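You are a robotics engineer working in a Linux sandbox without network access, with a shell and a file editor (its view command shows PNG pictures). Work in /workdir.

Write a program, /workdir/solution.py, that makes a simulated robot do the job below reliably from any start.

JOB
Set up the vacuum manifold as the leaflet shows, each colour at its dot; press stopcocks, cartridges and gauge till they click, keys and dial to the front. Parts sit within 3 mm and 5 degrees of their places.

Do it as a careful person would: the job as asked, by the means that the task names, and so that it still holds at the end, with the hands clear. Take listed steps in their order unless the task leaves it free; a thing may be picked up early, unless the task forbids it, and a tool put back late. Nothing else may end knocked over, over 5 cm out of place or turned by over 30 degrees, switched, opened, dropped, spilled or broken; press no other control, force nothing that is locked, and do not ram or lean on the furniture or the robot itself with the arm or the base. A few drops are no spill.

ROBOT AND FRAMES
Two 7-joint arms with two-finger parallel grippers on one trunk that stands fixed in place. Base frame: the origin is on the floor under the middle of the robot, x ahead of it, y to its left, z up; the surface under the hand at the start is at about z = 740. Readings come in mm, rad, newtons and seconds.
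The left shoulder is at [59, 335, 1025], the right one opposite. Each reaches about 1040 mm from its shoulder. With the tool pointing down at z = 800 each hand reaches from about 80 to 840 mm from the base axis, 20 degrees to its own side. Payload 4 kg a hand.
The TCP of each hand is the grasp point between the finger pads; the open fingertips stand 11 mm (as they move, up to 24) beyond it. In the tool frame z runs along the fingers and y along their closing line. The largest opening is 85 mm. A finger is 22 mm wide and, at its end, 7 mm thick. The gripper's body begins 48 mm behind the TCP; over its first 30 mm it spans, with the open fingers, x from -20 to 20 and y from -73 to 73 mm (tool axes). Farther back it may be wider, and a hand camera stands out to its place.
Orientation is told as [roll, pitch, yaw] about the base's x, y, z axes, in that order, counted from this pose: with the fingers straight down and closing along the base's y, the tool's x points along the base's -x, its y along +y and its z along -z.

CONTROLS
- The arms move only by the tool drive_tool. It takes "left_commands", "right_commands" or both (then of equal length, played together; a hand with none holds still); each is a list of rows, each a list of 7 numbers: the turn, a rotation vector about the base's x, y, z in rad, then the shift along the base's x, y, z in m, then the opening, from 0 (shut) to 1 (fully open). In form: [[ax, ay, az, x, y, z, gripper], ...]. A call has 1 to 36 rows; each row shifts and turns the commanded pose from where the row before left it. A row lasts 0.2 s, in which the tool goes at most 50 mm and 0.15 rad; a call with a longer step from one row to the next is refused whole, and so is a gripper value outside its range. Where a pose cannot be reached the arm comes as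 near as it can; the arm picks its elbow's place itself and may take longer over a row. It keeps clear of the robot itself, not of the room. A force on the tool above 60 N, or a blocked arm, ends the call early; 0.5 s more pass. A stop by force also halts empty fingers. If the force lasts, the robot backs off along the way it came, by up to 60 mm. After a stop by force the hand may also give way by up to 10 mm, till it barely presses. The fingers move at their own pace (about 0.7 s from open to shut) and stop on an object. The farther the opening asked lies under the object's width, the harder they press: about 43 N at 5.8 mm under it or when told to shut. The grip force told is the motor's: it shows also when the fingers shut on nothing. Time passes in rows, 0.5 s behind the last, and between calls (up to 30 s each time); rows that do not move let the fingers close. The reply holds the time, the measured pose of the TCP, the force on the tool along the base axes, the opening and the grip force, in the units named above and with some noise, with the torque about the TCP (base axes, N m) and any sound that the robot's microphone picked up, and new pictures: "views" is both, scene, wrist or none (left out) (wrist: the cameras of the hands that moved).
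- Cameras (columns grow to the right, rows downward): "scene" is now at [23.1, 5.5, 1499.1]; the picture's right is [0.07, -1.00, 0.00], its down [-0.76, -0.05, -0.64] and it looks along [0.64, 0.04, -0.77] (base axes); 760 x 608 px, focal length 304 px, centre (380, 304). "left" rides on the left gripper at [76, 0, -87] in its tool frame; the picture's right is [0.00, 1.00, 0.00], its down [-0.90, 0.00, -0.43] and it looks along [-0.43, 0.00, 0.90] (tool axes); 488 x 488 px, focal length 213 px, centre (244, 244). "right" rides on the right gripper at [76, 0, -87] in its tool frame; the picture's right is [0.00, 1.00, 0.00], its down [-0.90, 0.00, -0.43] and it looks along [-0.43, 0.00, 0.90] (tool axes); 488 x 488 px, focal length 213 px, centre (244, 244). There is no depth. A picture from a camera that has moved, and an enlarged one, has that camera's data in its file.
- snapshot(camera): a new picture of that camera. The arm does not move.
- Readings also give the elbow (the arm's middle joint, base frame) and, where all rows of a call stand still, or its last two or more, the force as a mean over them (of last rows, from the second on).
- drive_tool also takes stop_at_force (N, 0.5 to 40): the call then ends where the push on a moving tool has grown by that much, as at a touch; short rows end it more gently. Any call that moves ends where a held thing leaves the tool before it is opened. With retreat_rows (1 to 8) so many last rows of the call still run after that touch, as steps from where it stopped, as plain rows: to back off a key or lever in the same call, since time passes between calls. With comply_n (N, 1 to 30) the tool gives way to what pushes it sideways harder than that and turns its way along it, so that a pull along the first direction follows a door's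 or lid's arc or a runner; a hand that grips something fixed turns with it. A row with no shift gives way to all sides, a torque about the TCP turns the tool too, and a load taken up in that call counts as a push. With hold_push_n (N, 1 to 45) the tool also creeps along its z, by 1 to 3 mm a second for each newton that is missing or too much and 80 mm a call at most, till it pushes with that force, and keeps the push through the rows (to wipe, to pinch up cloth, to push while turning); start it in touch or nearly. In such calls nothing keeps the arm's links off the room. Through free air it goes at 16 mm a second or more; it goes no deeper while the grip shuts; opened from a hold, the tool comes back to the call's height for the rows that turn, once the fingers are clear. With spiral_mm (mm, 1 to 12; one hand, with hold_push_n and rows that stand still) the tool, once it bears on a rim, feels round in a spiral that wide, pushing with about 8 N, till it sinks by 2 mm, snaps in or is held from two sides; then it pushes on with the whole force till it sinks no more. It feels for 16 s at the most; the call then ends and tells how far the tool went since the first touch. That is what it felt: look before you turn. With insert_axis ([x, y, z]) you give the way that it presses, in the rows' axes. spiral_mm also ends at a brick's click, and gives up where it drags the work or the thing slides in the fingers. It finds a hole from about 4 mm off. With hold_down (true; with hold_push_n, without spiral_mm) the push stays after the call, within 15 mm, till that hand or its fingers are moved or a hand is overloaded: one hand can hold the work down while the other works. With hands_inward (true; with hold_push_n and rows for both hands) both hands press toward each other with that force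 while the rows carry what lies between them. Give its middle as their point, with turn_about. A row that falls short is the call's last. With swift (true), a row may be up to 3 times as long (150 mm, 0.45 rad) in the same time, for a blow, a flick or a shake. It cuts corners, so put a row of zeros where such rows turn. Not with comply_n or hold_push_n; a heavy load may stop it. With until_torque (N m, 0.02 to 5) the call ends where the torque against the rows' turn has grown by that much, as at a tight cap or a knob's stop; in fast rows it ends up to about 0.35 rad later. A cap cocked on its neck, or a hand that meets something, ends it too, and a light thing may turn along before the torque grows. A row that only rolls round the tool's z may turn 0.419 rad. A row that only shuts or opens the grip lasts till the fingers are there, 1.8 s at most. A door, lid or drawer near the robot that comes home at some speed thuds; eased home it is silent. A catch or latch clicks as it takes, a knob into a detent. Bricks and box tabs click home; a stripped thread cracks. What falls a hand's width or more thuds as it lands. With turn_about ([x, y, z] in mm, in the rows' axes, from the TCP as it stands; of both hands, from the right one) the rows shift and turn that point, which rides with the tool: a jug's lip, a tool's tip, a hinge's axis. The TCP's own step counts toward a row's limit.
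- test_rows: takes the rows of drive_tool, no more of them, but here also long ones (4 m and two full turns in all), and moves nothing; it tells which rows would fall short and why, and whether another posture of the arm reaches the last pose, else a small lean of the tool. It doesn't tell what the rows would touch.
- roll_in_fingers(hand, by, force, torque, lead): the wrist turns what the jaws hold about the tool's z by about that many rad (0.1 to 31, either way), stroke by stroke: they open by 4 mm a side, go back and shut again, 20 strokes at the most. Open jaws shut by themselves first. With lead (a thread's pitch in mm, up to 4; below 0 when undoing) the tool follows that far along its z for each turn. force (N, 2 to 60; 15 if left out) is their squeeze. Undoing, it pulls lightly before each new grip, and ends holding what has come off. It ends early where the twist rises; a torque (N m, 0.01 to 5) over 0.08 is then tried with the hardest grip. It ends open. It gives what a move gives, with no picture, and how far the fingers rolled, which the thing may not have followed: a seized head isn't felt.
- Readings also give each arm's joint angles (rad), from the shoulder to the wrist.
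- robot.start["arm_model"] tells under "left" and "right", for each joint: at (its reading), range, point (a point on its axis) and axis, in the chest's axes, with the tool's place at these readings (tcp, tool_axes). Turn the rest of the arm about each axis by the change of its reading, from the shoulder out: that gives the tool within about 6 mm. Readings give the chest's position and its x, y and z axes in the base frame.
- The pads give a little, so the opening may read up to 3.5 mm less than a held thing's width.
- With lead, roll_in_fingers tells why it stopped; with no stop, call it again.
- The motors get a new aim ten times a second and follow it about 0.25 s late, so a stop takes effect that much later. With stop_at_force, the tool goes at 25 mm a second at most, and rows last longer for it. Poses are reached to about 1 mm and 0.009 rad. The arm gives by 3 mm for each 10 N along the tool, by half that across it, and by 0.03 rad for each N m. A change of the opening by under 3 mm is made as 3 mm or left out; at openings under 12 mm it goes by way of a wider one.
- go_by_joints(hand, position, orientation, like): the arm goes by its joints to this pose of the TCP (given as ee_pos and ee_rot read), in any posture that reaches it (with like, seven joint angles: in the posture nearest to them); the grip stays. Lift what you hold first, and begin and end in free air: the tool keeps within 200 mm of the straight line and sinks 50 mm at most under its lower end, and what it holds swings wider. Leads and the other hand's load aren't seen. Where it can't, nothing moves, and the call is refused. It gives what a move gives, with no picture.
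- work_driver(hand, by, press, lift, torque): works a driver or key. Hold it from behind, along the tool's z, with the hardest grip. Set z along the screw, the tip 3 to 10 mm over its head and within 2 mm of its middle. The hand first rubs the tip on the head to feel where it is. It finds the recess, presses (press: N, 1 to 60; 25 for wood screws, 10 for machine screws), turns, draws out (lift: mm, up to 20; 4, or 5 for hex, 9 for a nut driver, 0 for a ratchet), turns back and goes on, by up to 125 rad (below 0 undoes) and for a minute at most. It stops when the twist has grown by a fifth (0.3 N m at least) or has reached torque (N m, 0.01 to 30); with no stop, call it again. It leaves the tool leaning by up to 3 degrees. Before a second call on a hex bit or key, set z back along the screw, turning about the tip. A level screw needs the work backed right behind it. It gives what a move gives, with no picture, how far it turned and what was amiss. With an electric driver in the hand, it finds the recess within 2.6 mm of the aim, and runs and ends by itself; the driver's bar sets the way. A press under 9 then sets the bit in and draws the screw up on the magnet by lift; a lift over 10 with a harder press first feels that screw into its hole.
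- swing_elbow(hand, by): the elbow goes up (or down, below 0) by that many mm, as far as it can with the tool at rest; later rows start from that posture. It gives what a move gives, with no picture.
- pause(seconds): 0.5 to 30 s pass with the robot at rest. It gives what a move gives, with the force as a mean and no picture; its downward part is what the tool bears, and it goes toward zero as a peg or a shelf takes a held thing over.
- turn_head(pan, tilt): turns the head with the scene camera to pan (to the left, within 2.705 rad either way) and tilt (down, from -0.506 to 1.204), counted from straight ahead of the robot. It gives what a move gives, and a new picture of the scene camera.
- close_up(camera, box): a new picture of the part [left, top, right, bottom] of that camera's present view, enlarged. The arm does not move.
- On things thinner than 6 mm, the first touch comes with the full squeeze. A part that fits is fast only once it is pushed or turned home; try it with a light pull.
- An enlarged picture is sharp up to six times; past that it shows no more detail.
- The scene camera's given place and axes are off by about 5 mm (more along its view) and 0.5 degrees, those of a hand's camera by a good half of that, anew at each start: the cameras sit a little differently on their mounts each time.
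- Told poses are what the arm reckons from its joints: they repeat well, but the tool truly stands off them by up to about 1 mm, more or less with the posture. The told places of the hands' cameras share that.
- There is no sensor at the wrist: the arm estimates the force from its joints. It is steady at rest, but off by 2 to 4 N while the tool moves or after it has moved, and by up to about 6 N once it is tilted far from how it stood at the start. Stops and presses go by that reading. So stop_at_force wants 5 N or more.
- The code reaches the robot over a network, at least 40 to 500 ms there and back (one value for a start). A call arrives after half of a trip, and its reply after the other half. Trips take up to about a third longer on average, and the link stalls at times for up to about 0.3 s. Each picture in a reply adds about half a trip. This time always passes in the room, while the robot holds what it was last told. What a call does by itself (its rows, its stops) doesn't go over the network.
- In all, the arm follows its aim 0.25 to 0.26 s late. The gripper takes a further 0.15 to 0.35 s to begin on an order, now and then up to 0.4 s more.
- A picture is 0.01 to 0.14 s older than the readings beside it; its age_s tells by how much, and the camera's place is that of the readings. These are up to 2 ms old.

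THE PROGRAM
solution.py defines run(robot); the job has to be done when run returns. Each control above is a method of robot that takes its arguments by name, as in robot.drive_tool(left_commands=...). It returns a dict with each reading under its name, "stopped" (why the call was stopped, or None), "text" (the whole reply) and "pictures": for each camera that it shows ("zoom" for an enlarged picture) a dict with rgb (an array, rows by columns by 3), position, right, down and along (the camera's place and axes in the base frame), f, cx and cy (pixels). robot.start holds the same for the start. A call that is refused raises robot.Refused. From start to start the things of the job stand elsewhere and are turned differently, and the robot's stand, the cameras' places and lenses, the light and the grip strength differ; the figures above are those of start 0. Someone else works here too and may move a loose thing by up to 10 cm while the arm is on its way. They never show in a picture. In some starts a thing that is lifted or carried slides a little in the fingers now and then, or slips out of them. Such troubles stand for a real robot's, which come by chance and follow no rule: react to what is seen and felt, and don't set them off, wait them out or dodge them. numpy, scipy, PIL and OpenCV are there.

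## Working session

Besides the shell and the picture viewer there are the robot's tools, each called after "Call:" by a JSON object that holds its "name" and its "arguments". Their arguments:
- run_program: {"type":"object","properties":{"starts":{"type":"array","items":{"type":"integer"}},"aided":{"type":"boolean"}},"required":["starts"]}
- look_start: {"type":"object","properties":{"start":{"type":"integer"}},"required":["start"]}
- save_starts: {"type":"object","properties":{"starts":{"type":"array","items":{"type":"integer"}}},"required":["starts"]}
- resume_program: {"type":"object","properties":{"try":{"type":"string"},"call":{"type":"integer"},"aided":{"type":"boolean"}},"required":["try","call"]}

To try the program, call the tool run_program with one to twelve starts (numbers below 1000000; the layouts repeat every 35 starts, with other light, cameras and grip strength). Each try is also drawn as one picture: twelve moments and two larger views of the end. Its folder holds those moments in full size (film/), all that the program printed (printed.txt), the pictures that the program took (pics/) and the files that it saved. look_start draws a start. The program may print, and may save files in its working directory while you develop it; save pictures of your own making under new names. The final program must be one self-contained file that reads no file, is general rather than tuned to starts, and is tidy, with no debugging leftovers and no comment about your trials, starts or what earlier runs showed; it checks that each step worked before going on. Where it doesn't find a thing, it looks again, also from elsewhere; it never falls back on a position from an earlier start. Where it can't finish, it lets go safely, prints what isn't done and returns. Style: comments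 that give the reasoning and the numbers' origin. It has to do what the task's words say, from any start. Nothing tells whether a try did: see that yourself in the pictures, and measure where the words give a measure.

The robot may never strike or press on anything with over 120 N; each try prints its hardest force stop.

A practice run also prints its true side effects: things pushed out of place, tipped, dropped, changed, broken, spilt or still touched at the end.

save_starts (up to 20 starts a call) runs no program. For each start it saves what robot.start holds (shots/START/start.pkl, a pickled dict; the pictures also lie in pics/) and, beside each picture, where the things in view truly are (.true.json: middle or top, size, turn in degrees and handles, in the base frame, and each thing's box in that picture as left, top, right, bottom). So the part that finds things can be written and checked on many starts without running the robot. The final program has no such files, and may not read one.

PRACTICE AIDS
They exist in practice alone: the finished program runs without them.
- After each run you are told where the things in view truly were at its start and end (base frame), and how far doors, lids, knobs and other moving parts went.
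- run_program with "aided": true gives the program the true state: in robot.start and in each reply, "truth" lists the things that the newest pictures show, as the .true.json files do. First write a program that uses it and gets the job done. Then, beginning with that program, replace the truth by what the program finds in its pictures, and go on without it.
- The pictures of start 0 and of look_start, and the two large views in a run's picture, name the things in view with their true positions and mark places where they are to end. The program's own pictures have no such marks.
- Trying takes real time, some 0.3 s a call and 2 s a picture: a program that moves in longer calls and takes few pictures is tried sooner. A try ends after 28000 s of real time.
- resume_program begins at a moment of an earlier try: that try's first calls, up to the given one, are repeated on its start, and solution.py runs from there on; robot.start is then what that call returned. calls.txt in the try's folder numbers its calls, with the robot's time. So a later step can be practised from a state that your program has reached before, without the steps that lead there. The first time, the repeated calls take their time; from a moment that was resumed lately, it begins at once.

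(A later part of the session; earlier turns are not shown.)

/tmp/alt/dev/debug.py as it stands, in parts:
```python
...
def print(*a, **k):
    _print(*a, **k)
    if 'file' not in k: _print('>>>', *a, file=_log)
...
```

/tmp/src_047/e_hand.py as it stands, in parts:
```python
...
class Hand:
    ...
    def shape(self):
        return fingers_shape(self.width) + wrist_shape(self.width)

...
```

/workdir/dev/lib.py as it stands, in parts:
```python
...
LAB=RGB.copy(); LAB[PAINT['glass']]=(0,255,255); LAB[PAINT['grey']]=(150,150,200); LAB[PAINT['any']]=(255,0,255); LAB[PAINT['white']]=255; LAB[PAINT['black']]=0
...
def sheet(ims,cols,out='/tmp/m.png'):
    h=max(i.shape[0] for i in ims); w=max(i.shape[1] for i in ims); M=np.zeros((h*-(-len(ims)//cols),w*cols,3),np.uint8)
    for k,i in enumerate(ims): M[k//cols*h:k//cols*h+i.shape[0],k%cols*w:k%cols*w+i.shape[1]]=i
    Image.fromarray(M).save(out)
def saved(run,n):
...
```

Call:
{"name": "run_program", "arguments": {"starts": [50,48,70,71,72,73,74,75,76,79], "aided": true}}

```text
start 50: the program ran to its end; ended at 1279 s after 687 calls; force stops 0; side effects: none; picture: runs/047_start50/film.png
truly, at the start (base frame, mm): manifold base middle [424.0, 139.0, 759.0], turned -9.0 degrees; red catch vial middle [361.0, -168.0, 766.0], turned -1.0 degrees; yellow catch vial middle [670.0, 57.0, 766.0], turned -38.0 degrees; green catch vial middle [557.0, -51.0, 766.0], turned 124.0 degrees; blue catch vial middle [378.0, 11.0, 766.0], turned -54.0 degrees; black catch vial middle [777.0, -250.0, 766.0], turned -43.0 degrees; glass chamber middle [516.0, 487.0, 775.0], turned 87.0 degrees; manifold top plate middle [672.0, 474.0, 754.0], turned 141.0 degrees; red luer stopcock middle [563.0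, -169.0, 765.0], turned -90.0 degrees; red silica cartridge middle [674.0, -233.0, 780.0], turned -82.0 degrees; yellow luer stopcock middle [564.0, -253.0, 765.0], turned -90.0 degrees; yellow silica cartridge middle [663.0, -150.0, 780.0], turned -82.0 degrees; green luer stopcock middle [563.0, -127.0, 765.0], turned -90.0 degrees; green silica cartridge middle [657.0, -108.0, 780.0], turned -82.0 degrees; blue luer stopcock middle [564.0, -295.0, 765.0], turned -90.0 degrees; blue silica cartridge middle [651.0, -67.0, 780.0], turned -82.0 degrees
truly, at the end (base frame, mm): manifold base middle [424.0, 139.0, 759.0], turned -9.0 degrees; red catch vial middle [328.0, 155.0, 787.0], turned -16.0 degrees; yellow catch vial middle [361.0, 149.0, 787.0], turned 103.0 degrees; green catch vial middle [395.0, 144.0, 787.0], turned 42.0 degrees; blue catch vial middle [428.0, 139.0, 787.0], turned -138.0 degrees; black catch vial middle [461.0, 132.0, 787.0], turned -39.0 degrees; glass chamber middle [414.0, 140.0, 789.0], turned -9.0 degrees; manifold top plate middle [413.0, 140.0, 833.0], turned -9.0 degrees; red luer stopcock middle [325.0, 149.0, 854.0], turned -9.0 degrees; red silica cartridge middle [326.0, 154.0, 894.0], turned -25.0 degrees; yellow luer stopcock middle [359.0, 144.0, 854.0], turned -8.0 degrees; yellow silica cartridge middle [360.0, 149.0, 895.0], turned -10.0 degrees; green luer stopcock middle [393.0, 138.0, 854.0], turned -8.0 degrees; green silica cartridge middle [393.0, 143.0, 894.0], turned -99.0 degrees; blue luer stopcock middle [426.0, 132.0, 854.0], turned -9.0 degrees; blue silica cartridge middle [427.0, 138.0, 894.0], turned -70.0 degrees
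the manifold is set up

start 48: the program ran to its end; ended at 1180 s after 589 calls; force stops 0; side effects: none; picture: runs/047_start48/film.png
truly, at the start (base frame, mm): manifold base middle [369.0, 123.0, 759.0], turned -170.0 degrees; red catch vial middle [678.0, 61.0, 766.0], turned 23.0 degrees; yellow catch vial middle [614.0, 80.0, 766.0], turned 6.0 degrees; green catch vial middle [735.0, -173.0, 766.0], turned 76.0 degrees; blue catch vial middle [642.0, 313.0, 766.0], turned 16.0 degrees; black catch vial middle [556.0, 143.0, 766.0], turned -73.0 degrees; glass chamber middle [421.0, 375.0, 775.0], turned -39.0 degrees; manifold top plate middle [632.0, 472.0, 754.0], turned -65.0 degrees; red luer stopcock middle [480.0, -102.0, 765.0], turned -66.0 degrees; red silica cartridge middle [629.0, -264.0, 780.0], turned -92.0 degrees; yellow luer stopcock middle [514.0, -179.0, 765.0], turned -66.0 degrees; yellow silica cartridge middle [633.0, -180.0, 780.0], turned -92.0 degrees; green luer stopcock middle [463.0, -64.0, 765.0], turned -66.0 degrees; green silica cartridge middle [634.0, -138.0, 780.0], turned -92.0 degrees; blue luer stopcock middle [531.0, -217.0, 765.0], turned -66.0 degrees; blue silica cartridge middle [636.0, -96.0, 780.0], turned -92.0 degrees
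truly, at the end (base frame, mm): manifold base middle [369.0, 123.0, 759.0], turned -170.0 degrees; glass chamber middle [379.0, 124.0, 789.0], turned 10.0 degrees; manifold top plate middle [379.0, 124.0, 833.0], turned -170.0 degrees; red luer stopcock middle [464.0, 145.0, 854.0], turned -169.0 degrees; red silica cartridge middle [465.0, 140.0, 894.0], turned -155.0 degrees; yellow luer stopcock middle [431.0, 139.0, 854.0], turned -171.0 degrees; yellow silica cartridge middle [432.0, 134.0, 894.0], turned 180.0 degrees; green luer stopcock middle [397.0, 133.0, 854.0], turned -170.0 degrees; green silica cartridge middle [398.0, 128.0, 894.0], turned 129.0 degrees; blue luer stopcock middle [364.0, 127.0, 854.0], turned -170.0 degrees; blue silica cartridge middle [365.0, 122.0, 895.0], turned -170.0 degrees; black luer stopcock middle [331.0, 121.0, 854.0], turned -170.0 degrees; black silica cartridge middle [331.0, 116.0, 894.0], turned -22.0 degrees; vacuum gauge middle [290.0, 108.0, 871.0], turned -170.0 degrees; stopcock block middle [508.0, -153.0, 748.0], turned -66.0 degrees; cartridge block middle [632.0, -180.0, 748.0], turned -92.0 degrees
the manifold is set up

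start 70: the program ran to its end; ended at 1308 s after 706 calls; force stops 0; side effects: none; picture: runs/047_start70/film.png
truly, at the start (base frame, mm): manifold base middle [551.0, 88.0, 759.0], turned -172.0 degrees; red catch vial middle [768.0, -179.0, 766.0], turned -8.0 degrees; yellow catch vial middle [843.0, 216.0, 766.0], turned -2.0 degrees; green catch vial middle [815.0, -82.0, 766.0], turned -72.0 degrees; blue catch vial middle [746.0, 172.0, 766.0], turned -84.0 degrees; black catch vial middle [768.0, 106.0, 766.0], turned 121.0 degrees; glass chamber middle [534.0, 310.0, 775.0], turned -118.0 degrees; manifold top plate middle [777.0, 378.0, 754.0], turned 77.0 degrees; red luer stopcock middle [602.0, -96.0, 765.0], turned -95.0 degrees; red silica cartridge middle [697.0, -345.0, 780.0], turned -94.0 degrees; yellow luer stopcock middle [595.0, -179.0, 765.0], turned -95.0 degrees; yellow silica cartridge middle [702.0, -261.0, 780.0], turned -94.0 degrees; green luer stopcock middle [606.0, -54.0, 765.0], turned -95.0 degrees; green silica cartridge middle [705.0, -220.0, 780.0], turned -94.0 degrees; blue luer stopcock middle [592.0, -221.0, 765.0], turned -95.0 degrees; blue silica cartridge middle [707.0, -178.0, 780.0], turned -94.0 degrees
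truly, at the end (base frame, mm): manifold base middle [551.0, 88.0, 759.0], turned -172.0 degrees; red catch vial middle [648.0, 102.0, 787.0], turned -15.0 degrees; yellow catch vial middle [614.0, 98.0, 787.0], turned -130.0 degrees; green catch vial middle [581.0, 93.0, 787.0], turned -69.0 degrees; blue catch vial middle [547.0, 88.0, 787.0], turned -61.0 degrees; glass chamber middle [561.0, 90.0, 789.0], turned -172.0 degrees; manifold top plate middle [560.0, 89.0, 833.0], turned -172.0 degrees; red luer stopcock middle [646.0, 107.0, 854.0], turned -170.0 degrees; red silica cartridge middle [647.0, 102.0, 894.0], turned -66.0 degrees; yellow luer stopcock middle [613.0, 102.0, 854.0], turned -172.0 degrees; yellow silica cartridge middle [614.0, 97.0, 894.0], turned -24.0 degrees; green luer stopcock middle [579.0, 97.0, 854.0], turned -171.0 degrees; green silica cartridge middle [580.0, 92.0, 894.0], turned 170.0 degrees; blue luer stopcock middle [545.0, 92.0, 854.0], turned -171.0 degrees; blue silica cartridge middle [546.0, 87.0, 894.0], turned -66.0 degrees; black luer stopcock middle [512.0, 88.0, 854.0], turned -173.0 degrees
the manifold is set up

start 71: the program ran to its end; ended at 1087 s after 634 calls; force stops 0; side effects: none; picture: runs/047_start71/film.png
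truly, at the start (base frame, mm): manifold base middle [438.0, 102.0, 759.0], turned 2.0 degrees; red catch vial middle [709.0, 159.0, 766.0], turned -130.0 degrees; yellow catch vial middle [755.0, 98.0, 766.0], turned -12.0 degrees; green catch vial middle [580.0, 246.0, 766.0], turned -110.0 degrees; blue catch vial middle [562.0, -40.0, 766.0], turned 173.0 degrees; black catch vial middle [624.0, 112.0, 766.0], turned 109.0 degrees; glass chamber middle [529.0, 348.0, 775.0], turned -170.0 degrees; manifold top plate middle [528.0, 532.0, 754.0], turned -159.0 degrees; red luer stopcock middle [458.0, -134.0, 765.0], turned -112.0 degrees; red silica cartridge middle [649.0, -266.0, 780.0], turned -92.0 degrees; yellow luer stopcock middle [427.0, -212.0, 765.0], turned -112.0 degrees; yellow silica cartridge middle [653.0, -182.0, 780.0], turned -92.0 degrees; green luer stopcock middle [474.0, -95.0, 765.0], turned -112.0 degrees; green silica cartridge middle [655.0, -140.0, 780.0], turned -92.0 degrees; blue luer stopcock middle [411.0, -251.0, 765.0], turned -112.0 degrees; blue silica cartridge middle [656.0, -98.0, 780.0], turned -92.0 degrees
truly, at the end (base frame, mm): manifold base middle [438.0, 102.0, 759.0], turned 2.0 degrees; glass chamber middle [428.0, 102.0, 789.0], turned -178.0 degrees; manifold top plate middle [427.0, 101.0, 833.0], turned 2.0 degrees; red luer stopcock middle [339.0, 93.0, 854.0], turned 1.0 degrees; red silica cartridge middle [339.0, 98.0, 894.0], turned -74.0 degrees; yellow luer stopcock middle [373.0, 94.0, 854.0], turned 1.0 degrees; yellow silica cartridge middle [374.0, 99.0, 894.0], turned -43.0 degrees; green luer stopcock middle [407.0, 95.0, 854.0], turned 2.0 degrees; green silica cartridge middle [407.0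, 100.0, 894.0], turned -133.0 degrees; blue luer stopcock middle [442.0, 96.0, 854.0], turned 2.0 degrees; blue silica cartridge middle [441.0, 102.0, 894.0], turned -28.0 degrees; black luer stopcock middle [475.0, 98.0, 854.0], turned 3.0 degrees; black silica cartridge middle [475.0, 103.0, 894.0], turned 176.0 degrees; vacuum gauge middle [517.0, 104.0, 871.0], turned 2.0 degrees; stopcock block middle [442.0, -190.0, 748.0], turned -112.0 degrees; cartridge block middle [653.0, -182.0, 748.0], turned -92.0 degrees
the manifold is set up

start 72: the program ran to its end; ended at 1235 s after 703 calls; force stops 0; side effects: none; picture: runs/047_start72/film.png
truly, at the start (base frame, mm): manifold base middle [505.0, 147.0, 759.0], turned 170.0 degrees; red catch vial middle [826.0, -83.0, 766.0], turned 5.0 degrees; yellow catch vial middle [688.0, 62.0, 766.0], turned -55.0 degrees; green catch vial middle [729.0, 72.0, 766.0], turned -12.0 degrees; blue catch vial middle [767.0, 120.0, 766.0], turned -83.0 degrees; black catch vial middle [815.0, 35.0, 766.0], turned 51.0 degrees; glass chamber middle [450.0, 312.0, 775.0], turned 175.0 degrees; manifold top plate middle [743.0, 364.0, 754.0], turned -72.0 degrees; red luer stopcock middle [633.0, -97.0, 765.0], turned -83.0 degrees; red silica cartridge middle [768.0, -294.0, 780.0], turned -82.0 degrees; yellow luer stopcock middle [644.0, -181.0, 765.0], turned -83.0 degrees; yellow silica cartridge middle [756.0, -211.0, 780.0], turned -82.0 degrees; green luer stopcock middle [628.0, -56.0, 765.0], turned -83.0 degrees; green silica cartridge middle [750.0, -170.0, 780.0], turned -82.0 degrees; blue luer stopcock middle [649.0, -222.0, 765.0], turned -83.0 degrees; blue silica cartridge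 middle [744.0, -128.0, 780.0], turned -82.0 degrees
truly, at the end (base frame, mm): manifold base middle [505.0, 147.0, 759.0], turned 170.0 degrees; glass chamber middle [515.0, 145.0, 789.0], turned 170.0 degrees; manifold top plate middle [514.0, 145.0, 833.0], turned 170.0 degrees; red luer stopcock middle [602.0, 135.0, 854.0], turned 171.0 degrees; red silica cartridge middle [601.0, 130.0, 894.0], turned -40.0 degrees; yellow luer stopcock middle [569.0, 141.0, 854.0], turned 169.0 degrees; yellow silica cartridge middle [568.0, 136.0, 894.0], turned -158.0 degrees; green luer stopcock middle [535.0, 147.0, 854.0], turned 170.0 degrees; green silica cartridge middle [534.0, 142.0, 894.0], turned -156.0 degrees; blue luer stopcock middle [502.0, 152.0, 854.0], turned 170.0 degrees; blue silica cartridge middle [501.0, 147.0, 894.0], turned -49.0 degrees; black luer stopcock middle [468.0, 158.0, 854.0], turned 171.0 degrees; black silica cartridge middle [467.0, 153.0, 894.0], turned -9.0 degrees; vacuum gauge middle [426.0, 160.0, 871.0], turned 170.0 degrees; stopcock block middle [645.0, -154.0, 748.0], turned -83.0 degrees; cartridge block middle [756.0, -211.0, 748.0], turned -82.0 degrees
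the green cartridge does not go in
the manifold is set up

start 73: the program ran to its end; ended at 1580 s after 805 calls; force stops 0; side effects: none; picture: runs/047_start73/film.png
truly, at the start (base frame, mm): manifold base middle [662.0, 209.0, 759.0], turned -94.0 degrees; red catch vial middle [782.0, 311.0, 766.0], turned 153.0 degrees; yellow catch vial middle [792.0, -15.0, 766.0], turned 132.0 degrees; green catch vial middle [691.0, -290.0, 766.0], turned 162.0 degrees; blue catch vial middle [799.0, 367.0, 766.0], turned 141.0 degrees; black catch vial middle [557.0, 299.0, 766.0], turned -99.0 degrees; glass chamber middle [471.0, 540.0, 775.0], turned -123.0 degrees; manifold top plate middle [628.0, 524.0, 754.0], turned -84.0 degrees; red luer stopcock middle [540.0, 12.0, 765.0], turned -88.0 degrees; red silica cartridge middle [678.0, -218.0, 780.0], turned -82.0 degrees; yellow luer stopcock middle [543.0, -72.0, 765.0], turned -88.0 degrees; yellow silica cartridge middle [667.0, -135.0, 780.0], turned -82.0 degrees; green luer stopcock middle [538.0, 54.0, 765.0], turned -88.0 degrees; green silica cartridge middle [661.0, -94.0, 780.0], turned -82.0 degrees; blue luer stopcock middle [544.0, -114.0, 765.0], turned -88.0 degrees; blue silica cartridge middle [655.0, -52.0, 780.0], turned -82.0 degrees
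truly, at the end (base frame, mm): manifold base middle [662.0, 209.0, 759.0], turned -94.0 degrees; glass chamber middle [663.0, 219.0, 789.0], turned 86.0 degrees; manifold top plate middle [663.0, 219.0, 833.0], turned -94.0 degrees; red luer stopcock middle [664.0, 307.0, 854.0], turned -92.0 degrees; red silica cartridge middle [669.0, 307.0, 894.0], turned -78.0 degrees; yellow luer stopcock middle [662.0, 274.0, 854.0], turned -94.0 degrees; yellow silica cartridge middle [667.0, 273.0, 894.0], turned -77.0 degrees; green luer stopcock middle [659.0, 240.0, 854.0], turned -95.0 degrees; green silica cartridge middle [665.0, 239.0, 894.0], turned -107.0 degrees; blue luer stopcock middle [657.0, 206.0, 854.0], turned -94.0 degrees; blue silica cartridge middle [662.0, 206.0, 894.0], turned -94.0 degrees; black luer stopcock middle [655.0, 172.0, 854.0], turned -93.0 degrees; black silica cartridge middle [660.0, 172.0, 894.0], turned -64.0 degrees; vacuum gauge middle [657.0, 130.0, 871.0], turned -95.0 degrees; stopcock block middle [548.0, -48.0, 748.0], turned -89.0 degrees; cartridge block middle [667.0, -135.0, 748.0], turned -82.0 degrees
the green stopcock slipped out of the fingers
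the green stopcock does not go in
the green stopcock does not go to its place held like this
the manifold is set up

start 74: the program ran to its end; ended at 191 s after 63 calls; force stops 0; side effects: none; picture: runs/047_start74/film.png
truly, at the start (base frame, mm): manifold base middle [662.0, 186.0, 759.0], turned -95.0 degrees; red catch vial middle [919.0, -55.0, 766.0], turned -98.0 degrees; yellow catch vial middle [798.0, 254.0, 766.0], turned -178.0 degrees; green catch vial middle [757.0, 63.0, 766.0], turned -58.0 degrees; blue catch vial middle [554.0, 233.0, 766.0], turned -39.0 degrees; black catch vial middle [786.0, 340.0, 766.0], turned 155.0 degrees; glass chamber middle [508.0, 390.0, 775.0], turned 113.0 degrees; manifold top plate middle [745.0, 506.0, 754.0], turned -77.0 degrees; red luer stopcock middle [537.0, -60.0, 765.0], turned -62.0 degrees; red silica cartridge middle [708.0, -205.0, 780.0], turned -95.0 degrees; yellow luer stopcock middle [576.0, -134.0, 765.0], turned -62.0 degrees; yellow silica cartridge middle [716.0, -121.0, 780.0], turned -95.0 degrees; green luer stopcock middle [518.0, -22.0, 765.0], turned -62.0 degrees; green silica cartridge middle [720.0, -79.0, 780.0], turned -95.0 degrees; blue luer stopcock middle [596.0, -171.0, 765.0], turned -62.0 degrees; blue silica cartridge middle [724.0, -37.0, 780.0], turned -95.0 degrees
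truly, at the end (base frame, mm): manifold base middle [662.0, 186.0, 759.0], turned -95.0 degrees; red catch vial middle [919.0, -55.0, 766.0], turned -98.0 degrees; yellow catch vial middle [798.0, 254.0, 766.0], turned -178.0 degrees; green catch vial middle [757.0, 63.0, 766.0], turned -58.0 degrees; blue catch vial middle [554.0, 233.0, 766.0], turned -39.0 degrees; black catch vial middle [786.0, 340.0, 766.0], turned 155.0 degrees; glass chamber middle [508.0, 390.0, 775.0], turned 113.0 degrees; manifold top plate middle [745.0, 506.0, 754.0], turned -77.0 degrees; red luer stopcock middle [537.0, -60.0, 765.0], turned -62.0 degrees; red silica cartridge middle [708.0, -205.0, 780.0], turned -95.0 degrees; yellow luer stopcock middle [576.0, -134.0, 765.0], turned -62.0 degrees; yellow silica cartridge middle [716.0, -121.0, 780.0], turned -95.0 degrees; green luer stopcock middle [518.0, -22.0, 765.0], turned -62.0 degrees; green silica cartridge middle [720.0, -79.0, 780.0], turned -95.0 degrees; blue luer stopcock middle [596.0, -171.0, 765.0], turned -62.0 degrees; blue silica cartridge middle [724.0, -37.0, 780.0], turned -95.0 degrees
not found: rack, gauge, red stopcock, yellow stopcock, green stopcock, blue stopcock, black stopcock
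not done: red vial, yellow vial, green vial, blue vial, black vial, chamber, plate, red stopcock, yellow stopcock, green stopcock, blue stopcock, black stopcock, gauge, red cartridge, yellow cartridge, green cartridge, blue cartridge, black cartridge

start 75: the program ran to its end; ended at 1239 s after 625 calls; force stops 0; side effects: none; picture: runs/047_start75/film.png
truly, at the start (base frame, mm): manifold base middle [515.0, 92.0, 759.0], turned -105.0 degrees; red catch vial middle [729.0, 136.0, 766.0], turned -17.0 degrees; yellow catch vial middle [545.0, 437.0, 766.0], turned 88.0 degrees; green catch vial middle [797.0, 17.0, 766.0], turned 82.0 degrees; blue catch vial middle [664.0, 395.0, 766.0], turned -162.0 degrees; black catch vial middle [737.0, 200.0, 766.0], turned -24.0 degrees; glass chamber middle [547.0, 313.0, 775.0], turned -170.0 degrees; manifold top plate middle [728.0, 345.0, 754.0], turned -91.0 degrees; red luer stopcock middle [507.0, -202.0, 765.0], turned -68.0 degrees; red silica cartridge middle [678.0, -315.0, 780.0], turned -100.0 degrees; yellow luer stopcock middle [538.0, -280.0, 765.0], turned -68.0 degrees; yellow silica cartridge middle [692.0, -232.0, 780.0], turned -100.0 degrees; green luer stopcock middle [492.0, -163.0, 765.0], turned -68.0 degrees; green silica cartridge middle [699.0, -191.0, 780.0], turned -100.0 degrees; blue luer stopcock middle [554.0, -319.0, 765.0], turned -68.0 degrees; blue silica cartridge middle [706.0, -150.0, 780.0], turned -100.0 degrees
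truly, at the end (base frame, mm): manifold base middle [515.0, 92.0, 759.0], turned -105.0 degrees; glass chamber middle [517.0, 102.0, 789.0], turned 75.0 degrees; manifold top plate middle [517.0, 103.0, 833.0], turned -105.0 degrees; red luer stopcock middle [534.0, 189.0, 854.0], turned -104.0 degrees; red silica cartridge middle [539.0, 188.0, 894.0], turned -120.0 degrees; yellow luer stopcock middle [526.0, 156.0, 854.0], turned -105.0 degrees; yellow silica cartridge middle [531.0, 155.0, 895.0], turned -105.0 degrees; green luer stopcock middle [517.0, 123.0, 854.0], turned -104.0 degrees; green silica cartridge middle [522.0, 122.0, 894.0], turned -106.0 degrees; blue luer stopcock middle [508.0, 90.0, 854.0], turned -104.0 degrees; blue silica cartridge middle [513.0, 89.0, 894.0], turned -136.0 degrees; black luer stopcock middle [500.0, 57.0, 854.0], turned -104.0 degrees; black silica cartridge middle [505.0, 56.0, 894.0], turned -105.0 degrees; vacuum gauge middle [494.0, 16.0, 871.0], turned -105.0 degrees; stopcock block middle [533.0, -254.0, 748.0], turned -68.0 degrees; cartridge block middle [692.0, -232.0, 748.0], turned -100.0 degrees
the manifold is set up

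start 76: the program ran to its end; ended at 1157 s after 666 calls; force stops 0; side effects: none; picture: runs/047_start76/film.png
truly, at the start (base frame, mm): manifold base middle [612.0, 131.0, 759.0], turned -87.0 degrees; red catch vial middle [515.0, 72.0, 766.0], turned 63.0 degrees; yellow catch vial middle [626.0, 345.0, 766.0], turned -140.0 degrees; green catch vial middle [771.0, -67.0, 766.0], turned -16.0 degrees; blue catch vial middle [731.0, 211.0, 766.0], turned 135.0 degrees; black catch vial middle [729.0, 69.0, 766.0], turned 159.0 degrees; glass chamber middle [478.0, 483.0, 775.0], turned -77.0 degrees; manifold top plate middle [686.0, 519.0, 754.0], turned 44.0 degrees; red luer stopcock middle [487.0, -130.0, 765.0], turned -76.0 degrees; red silica cartridge middle [715.0, -268.0, 780.0], turned -86.0 degrees; yellow luer stopcock middle [508.0, -211.0, 765.0], turned -76.0 degrees; yellow silica cartridge middle [708.0, -185.0, 780.0], turned -86.0 degrees; green luer stopcock middle [476.0, -89.0, 765.0], turned -76.0 degrees; green silica cartridge middle [705.0, -143.0, 780.0], turned -86.0 degrees; blue luer stopcock middle [518.0, -252.0, 765.0], turned -76.0 degrees; blue silica cartridge middle [701.0, -101.0, 780.0], turned -86.0 degrees
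truly, at the end (base frame, mm): manifold base middle [612.0, 131.0, 759.0], turned -87.0 degrees; glass chamber middle [612.0, 142.0, 789.0], turned 93.0 degrees; manifold top plate middle [612.0, 142.0, 833.0], turned -87.0 degrees; red luer stopcock middle [603.0, 230.0, 854.0], turned -88.0 degrees; red silica cartridge middle [608.0, 230.0, 894.0], turned -121.0 degrees; yellow luer stopcock middle [605.0, 196.0, 854.0], turned -88.0 degrees; yellow silica cartridge middle [610.0, 196.0, 894.0], turned -171.0 degrees; green luer stopcock middle [606.0, 162.0, 854.0], turned -87.0 degrees; green silica cartridge middle [611.0, 162.0, 894.0], turned -93.0 degrees; blue luer stopcock middle [608.0, 128.0, 854.0], turned -88.0 degrees; blue silica cartridge middle [613.0, 128.0, 894.0], turned -88.0 degrees; black luer stopcock middle [609.0, 94.0, 854.0], turned -87.0 degrees; black silica cartridge middle [615.0, 94.0, 894.0], turned -132.0 degrees; vacuum gauge middle [617.0, 52.0, 871.0], turned -87.0 degrees; stopcock block middle [506.0, -185.0, 748.0], turned -75.0 degrees; cartridge block middle [708.0, -185.0, 748.0], turned -86.0 degrees
the manifold is set up

start 79: the program ran to its end; ended at 1336 s after 667 calls; force stops 0; side effects: none; picture: runs/047_start79/film.png
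truly, at the start (base frame, mm): manifold base middle [646.0, 90.0, 759.0], turned -96.0 degrees; red catch vial middle [779.0, 24.0, 766.0], turned -148.0 degrees; yellow catch vial middle [784.0, -63.0, 766.0], turned -72.0 degrees; green catch vial middle [491.0, 120.0, 766.0], turned -46.0 degrees; blue catch vial middle [774.0, 186.0, 766.0], turned -152.0 degrees; black catch vial middle [758.0, 95.0, 766.0], turned 158.0 degrees; glass chamber middle [571.0, 412.0, 775.0], turned -66.0 degrees; manifold top plate middle [849.0, 309.0, 754.0], turned -86.0 degrees; red luer stopcock middle [565.0, -165.0, 765.0], turned -77.0 degrees; red silica cartridge middle [680.0, -345.0, 780.0], turned -90.0 degrees; yellow luer stopcock middle [584.0, -247.0, 765.0], turned -77.0 degrees; yellow silica cartridge middle [681.0, -261.0, 780.0], turned -90.0 degrees; green luer stopcock middle [556.0, -124.0, 765.0], turned -77.0 degrees; green silica cartridge middle [681.0, -219.0, 780.0], turned -90.0 degrees; blue luer stopcock middle [593.0, -288.0, 765.0], turned -77.0 degrees; blue silica cartridge middle [681.0, -177.0, 780.0], turned -90.0 degrees
truly, at the end (base frame, mm): manifold base middle [646.0, 89.0, 759.0], turned -96.0 degrees; glass chamber middle [647.0, 99.0, 789.0], turned -96.0 degrees; manifold top plate middle [647.0, 99.0, 833.0], turned -96.0 degrees; red luer stopcock middle [651.0, 187.0, 854.0], turned -96.0 degrees; red silica cartridge middle [656.0, 187.0, 894.0], turned -95.0 degrees; yellow luer stopcock middle [647.0, 153.0, 854.0], turned -95.0 degrees; yellow silica cartridge middle [652.0, 153.0, 894.0], turned -95.0 degrees; green luer stopcock middle [644.0, 120.0, 854.0], turned -97.0 degrees; green silica cartridge middle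 [649.0, 119.0, 894.0], turned -97.0 degrees; blue luer stopcock middle [640.0, 86.0, 854.0], turned -97.0 degrees; blue silica cartridge middle [645.0, 85.0, 894.0], turned -132.0 degrees; black luer stopcock middle [636.0, 52.0, 854.0], turned -97.0 degrees; black silica cartridge middle [641.0, 52.0, 894.0], turned 157.0 degrees; vacuum gauge middle [637.0, 10.0, 871.0], turned -96.0 degrees; stopcock block middle [583.0, -221.0, 748.0], turned -77.0 degrees; cartridge block middle [681.0, -261.0, 748.0], turned -90.0 degrees
the manifold is set up
```

```bash
cd /workdir && grep -v "^[0-9]* t" runs/047_start74/log.txt | cut -c1-170 | grep -n -i -E "rack|gauge|stopcock|==|mount|>>>" | head -80; ls runs/047_start74/ov | head -50
```

```text
1:== calibrate cpu1
2:== survey cpu1
15:   search rack 23168 0.36 [ 722.5 -276.   740. ]
16:   fit rack q0.21 d [1.  2.5 0. ] [0.  0.  0.8] at [ 723.5 -273.5  740. ] 153.8 
17:   search rack 23168 0.88 [ 719.5 -139.   740. ]
18:   fit rack q0.44 d [-0.4  1.7  0. ] [ 0.   0.  -2.2] at [ 719.1 -137.3  740. ] -95.2 
19:   fit rack q0.72 d [-0.1 -0.1  0.1] [ 0.  0. -0.] at [ 719.  -137.5  740.1] -95.2 
53:   mount [-5.84 -0.41  5.58] [ 0.03 -0.43  0.23]
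54:   mount [-0.75  1.95 -3.19] [-0.08 -0.14  0.24]
55:   mount [ 1.34 -1.71 -6.93] [-0.05  0.03  0.35]
56:== survey cpu21
69:   search rack 22981 0.37 [ 720.5 -259.5  740. ]
70:   fit rack q0.24 d [1.5 2.8 0. ] [0.  0.  2.2] at [ 722.  -256.7  740. ] 155.2 
71:   search rack 22981 0.90 [ 717.5 -123.5  740. ]
72:   fit rack q0.48 d [-1.4 -1.4  0.1] [ 0.  0. -1.] at [ 716.1 -124.9  740.1] -95.5 
73:   fit rack q0.79 d [-0.   0.1  0.1] [ 0.  0. -0.] at [ 716.1 -123.2  740.1] -95.5 
87:   search rack 7109 0.36 [ 570.5 -109.5  740. ]
88:   fit rack q0.84 d [ 0.2  2.  -0. ] [ 0.   0.  -0.3] at [ 570.7 -107.5  740. ] -63.3 
90:   search rack 9203 0.04 [480.5 -34.5 740. ]
92:   search rack 8849 0.16 [776.5 375.5 740. ]
94:   search rack 8440 0.03 [789.5  20.5 740. ]
96:   search rack 8144 0.08 [452.5  17.5 740. ]
98:   search rack 12827 0.31 [ 707.5 -278.5  740. ]
99:   fit rack q0.31 d [1.9 0.9 0. ] [0.  0.  0.1] at [ 709.4 -277.6  740. ] 139.6 
101:   search rack 6471 0.25 [ 562.5 -289.5  740. ]
102:   fit rack q0.19 d [-3.5 -4.3  0. ] [ 0.   0.  -3.8] at [ 559.  -293.8  740. ] 50.2 
103:>>> not found: rack, gauge, red stopcock, yellow stopcock, green stopcock, blue stopcock, black stopcock
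104:>>> not done: red vial, yellow vial, green vial, blue vial, black vial, chamber, plate, red stopcock, yellow stopcock, green stopcock, blue stopcock, black stopcock, gaug
015.jpg
015.pkl
018.jpg
018.pkl
020.jpg
020.pkl
022.jpg
022.pkl
026.jpg
026.pkl
029.jpg
029.pkl
032.jpg
032.pkl
043.jpg
043.pkl
046.jpg
046.pkl
049.jpg
049.pkl
051.jpg
051.pkl
054.jpg
054.pkl
056.jpg
056.pkl
058.jpg
058.pkl
060.jpg
060.pkl
```

```bash
cd /workdir && cat dev/lib.py; python3 - <<'EOF'
import cv2
a=cv2.imread('/workdir/runs/047_start74/ov/043.jpg'); print(a.shape)
h,w=a.shape[:2]
cv2.imwrite('/tmp/m.png',cv2.resize(a,(w*2//3,h*2//3),interpolation=cv2.INTER_AREA))
EOF
grep -n -v "^[0-9]* t" runs/047_start74/log.txt | sed -n 56,102p | cut -c1-170
```

```text
import sys,glob
sys.path.insert(0,'/workdir/dev')
for f in sorted(glob.glob('/workdir/src/*.py')): exec(compile(open(f).read(),f,'exec'))
from PIL import Image
np.set_printoptions(precision=2,suppress=True,linewidth=200)
def toolpose(r,h): return pose(r[h+'_ee_pos'],Rotation.from_euler('xyz',r[h+'_ee_rot']).as_rotvec())@spin(np.pi,Y)
def handshape(r,h): w=r[h+'_grip_width']; return (fingers_shape(w)+wrist_shape(w)).moved(toolpose(r,h))
LAB=RGB.copy(); LAB[PAINT['glass']]=(0,255,255); LAB[PAINT['grey']]=(150,150,200); LAB[PAINT['any']]=(255,0,255); LAB[PAINT['white']]=255; LAB[PAINT['black']]=0
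def drawn(view,things,scale=1,others=None):
    im=cv2.resize(np.clip(view.rgb,0,255).astype(np.uint8),None,fx=scale,fy=scale,interpolation=cv2.INTER_CUBIC)
    for t in things:
        if not t.known: continue
        rest=union([view.blind]+[u.placed for u in things if u is not t and u.known])
        P=carry(t.at,edges(view,t,rest,3).points)
        for p in view.pixel(P): cv2.circle(im,tuple(np.round((p+.5)*scale-.5).astype(int)),1,(255,0,255),-1)
    return im
def sheet(ims,cols,out='/tmp/m.png'):
    h=max(i.shape[0] for i in ims); w=max(i.shape[1] for i in ims); M=np.zeros((h*-(-len(ims)//cols),w*cols,3),np.uint8)
    for k,i in enumerate(ims): M[k//cols*h:k//cols*h+i.shape[0],k%cols*w:k%cols*w+i.shape[1]]=i
    Image.fromarray(M).save(out)
def saved(run,n):
    "the view and the room as they were at call n of a run"
    import pickle
    d=pickle.load(open(sorted(glob.glob(f'/workdir/runs/{run}*/ov/{n:03d}.pkl'),key=len)[0],'rb'))
    class Rb: Refused=Exception; start=pickle.load(open('/workdir/shots/0/start.pkl','rb'))
    room=Room(Link(Rb)); cam=Camera(3,.3); cam.mount,cam.gain=d['mount'],d['gain']
    for t,(at,h) in zip(room.things,d['things']): t.found=at is not None and at[2,3]>0; t.at=np.eye(4) if at is None else at; t.host=None if h is None else room.things[h]
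    room.tools=d['tools']; room.table=d.get('table',np.array([(170,-540),(960,800.)])); room.by={t.name:t for t in room.things}
    return View(dict(d['picture'],rgb=cv2.imdecode(d['picture']['rgb'],1)),cam,Shape(*d['blind'])).balance(room.solids()),room
(1216, 2280, 3)
81:== survey cpu21
82:38 close_up {'camera': 'scene', 'box': [95, 170, 285, 322]}
83:39 close_up {'camera': 'scene', 'box': [285, 170, 475, 322]}
84:40 close_up {'camera': 'scene', 'box': [475, 170, 665, 322]}
85:41 close_up {'camera': 'scene', 'box': [95, 322, 285, 474]}
86:42 close_up {'camera': 'scene', 'box': [285, 322, 475, 474]}
87:43 close_up {'camera': 'scene', 'box': [475, 322, 665, 474]}
88:   search base 25808 0.69 [663.5 195.5 740. ]
89:   fit base q0.90 d [-0.5 -0.4  0.1] [ 0.   0.  -0.2] at [663.  195.1 740.1] -94.7 | err [ 0.2 -0.9  0.6] yaw 0.3 tilt 0/0
90:   search plate 25808 0.74 [745.5 506.5 740. ]
91:   fit plate q0.99 d [ 0.3 -0.1  0.1] [0.  0.  0.9] at [745.8 506.4 740.1] -77.1 | err [0.8 0.4 0.1] yaw -0.1 tilt 0/0
92:   search leaflet 51428 0.75 [883.5 207.5 740. ]
93:   fit leaflet q0.93 d [1.2 1.5 1. ] [ 0.   0.  -1.1] at [884.7 209.  741. ] -83.6 
94:   search rack 22981 0.37 [ 720.5 -259.5  740. ]
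95:   fit rack q0.24 d [1.5 2.8 0. ] [0.  0.  2.2] at [ 722.  -256.7  740. ] 155.2 
96:   search rack 22981 0.90 [ 717.5 -123.5  740. ]
97:   fit rack q0.48 d [-1.4 -1.4  0.1] [ 0.  0. -1.] at [ 716.1 -124.9  740.1] -95.5 
98:   fit rack q0.79 d [-0.   0.1  0.1] [ 0.  0. -0.] at [ 716.1 -123.2  740.1] -95.5 
99:   search chamber 22609 0.81 [509.5 392.5 740. ]
100:   fit chamber q0.82 d [-1.9 -1.7  0.2] [0.  0.  5.1] at [507.6 390.8 740.2] -66.9 | err [-0.4  0.8  0.2] yaw -179.9 tilt 0/0
101:   search red vial 90329 0.84 [921.5 -57.5 740. ]
102:   fit red vial q0.96 d [-0.9 -0.2 -0. ] [0. 0. 0.] at [920.6 -57.7 740. ] 0.0 | err [ 1.6 -2.7  0.1] yaw 0.0 tilt 0/0
103:   search yellow vial 90283 0.74 [799.5 254.5 740. ]
104:   fit yellow vial q0.96 d [ 0.  -1.2 -0. ] [0.  0.  0.1] at [799.5 253.3 740. ] 0.1 | err [ 1.5 -0.7  0.1] yaw 0.0 tilt 0/0
105:   search green vial 90237 0.82 [757.5  61.5 740. ]
106:   fit green vial q0.81 d [-0.3  0.5 -0. ] [0. 0. 0.] at [757.2  62.  740. ] 0.0 | err [ 0.2 -1.   0.1] yaw 0.0 tilt 0/0
107:   search blue vial 90191 0.61 [553.5 232.5 740. ]
108:   fit blue vial q0.91 d [-0.2  0.6 -0. ] [ 0.  0. -0.] at [553.3 233.1 740. ] -0.0 | err [-0.7  0.1  0.1] yaw 0.0 tilt 0/0
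109:   search black vial 90142 0.77 [788.5 338.5 740. ]
110:   fit black vial q0.95 d [-0.9  1.1 -0. ] [ 0.  0. -0.] at [787.6 339.6 740. ] -0.0 | err [ 1.6 -0.4  0.1] yaw 0.0 tilt 0/0
113:46 snapshot {'camera': 'left'}
114:   search rack 7109 0.36 [ 570.5 -109.5  740. ]
115:   fit rack q0.84 d [ 0.2  2.  -0. ] [ 0.   0.  -0.3] at [ 570.7 -107.5  740. ] -63.3 
118:49 snapshot {'camera': 'left'}
119:   search rack 9203 0.04 [480.5 -34.5 740. ]
121:51 snapshot {'camera': 'left'}
122:   search rack 8849 0.16 [776.5 375.5 740. ]
125:54 snapshot {'camera': 'left'}
126:   search rack 8440 0.03 [789.5  20.5 740. ]
128:56 snapshot {'camera': 'left'}
129:   search rack 8144 0.08 [452.5  17.5 740. ]
131:58 snapshot {'camera': 'left'}
132:   search rack 12827 0.31 [ 707.5 -278.5  740. ]
133:   fit rack q0.31 d [1.9 0.9 0. ] [0.  0.  0.1] at [ 709.4 -277.6  740. ] 139.6 
135:60 snapshot {'camera': 'left'}
136:   search rack 6471 0.25 [ 562.5 -289.5  740. ]
137:   fit rack q0.19 d [-3.5 -4.3  0. ] [ 0.   0.  -3.8] at [ 559.  -293.8  740. ] 50.2 
```

View /tmp/m.png

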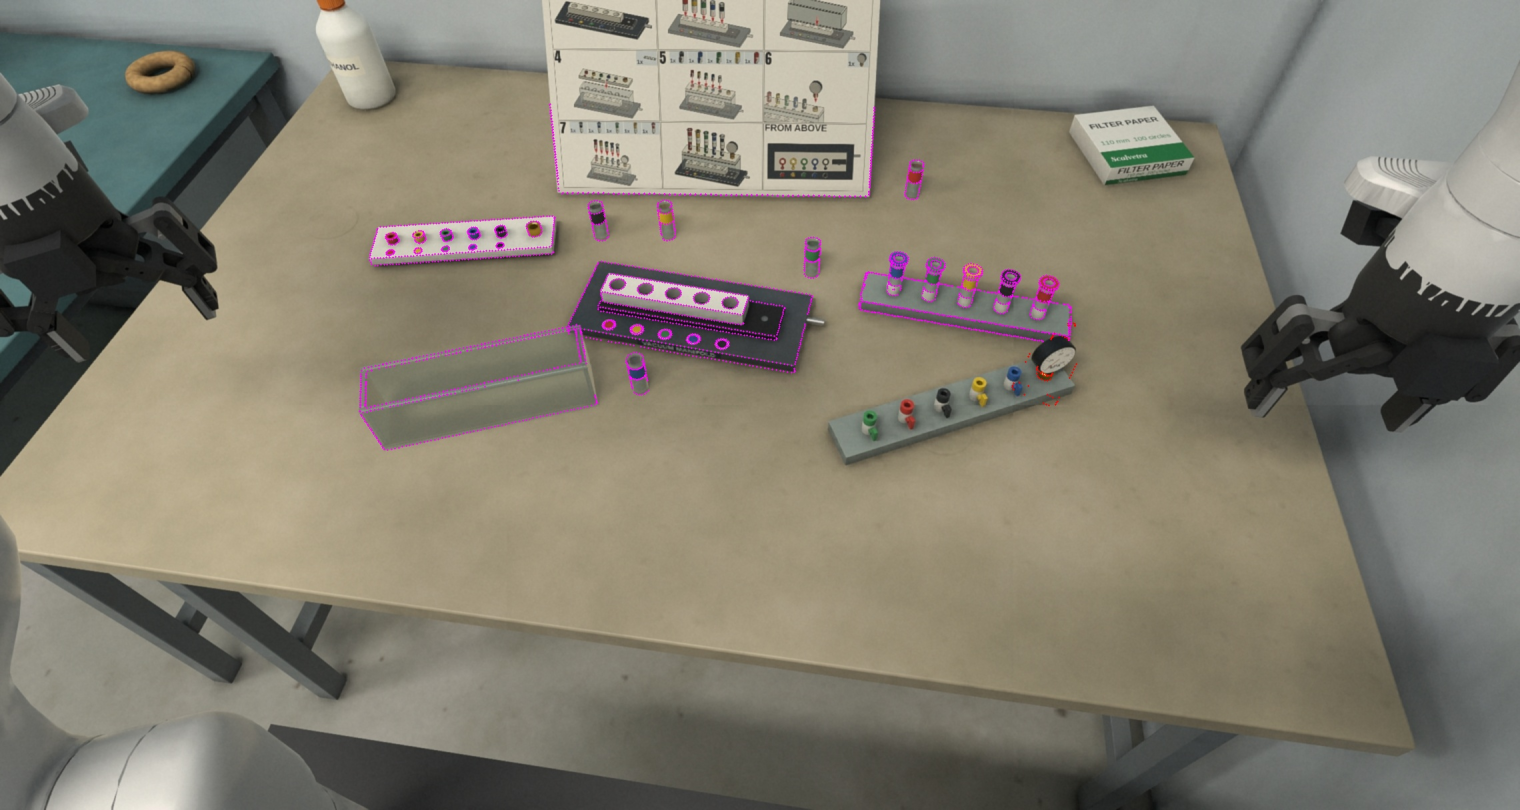

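```bash
cd /workdir && cat > /tmp/r.py <<'EOF'
import sys; sys.path.insert(0,'/workdir/dev')
from lib import *
v,room=saved('047_start74',43)
print(v.camera.gain)
x0,y0,x1,y1=1200,340,1680,720
a=np.clip(v.rgb[y0:y1,x0:x1],0,255).astype(np.uint8); b=LAB[v.labels[y0:y1,x0:x1]].astype(np.uint8)
v2,room2=saved('047_start74',46)
sheet([a,b,np.clip(v2.rgb,0,255).astype(np.uint8),LAB[v2.labels].astype(np.uint8)],2)
for p in [(1275,655),(1400,620),(1500,590),(1400,450),(1400,700),(1250,500),(900,700),(1700,600)]:
    rgb=v.rgb[p[1]-3:p[1]+4,p[0]-3:p[0]+4].mean((0,1)); r,g,b=np.log(rgb+8); print(p,rgb.round(),round(b-g-(r-g)+.25,3))
EOF
python3 /tmp/r.py
```

```text
[0.95 0.92 0.89]
(1275, 655) [129. 137. 127.] 0.237
(1400, 620) [102. 109. 100.] 0.237
(1500, 590) [110. 118. 110.] 0.251
(1400, 450) [105. 108.  97.] 0.179
(1400, 700) [154. 143. 117.] -0.012
(1250, 500) [144. 134. 110.] -0.001
(900, 700) [165. 153. 127.] 0.002
(1700, 600) [145. 136. 109.] -0.017
```

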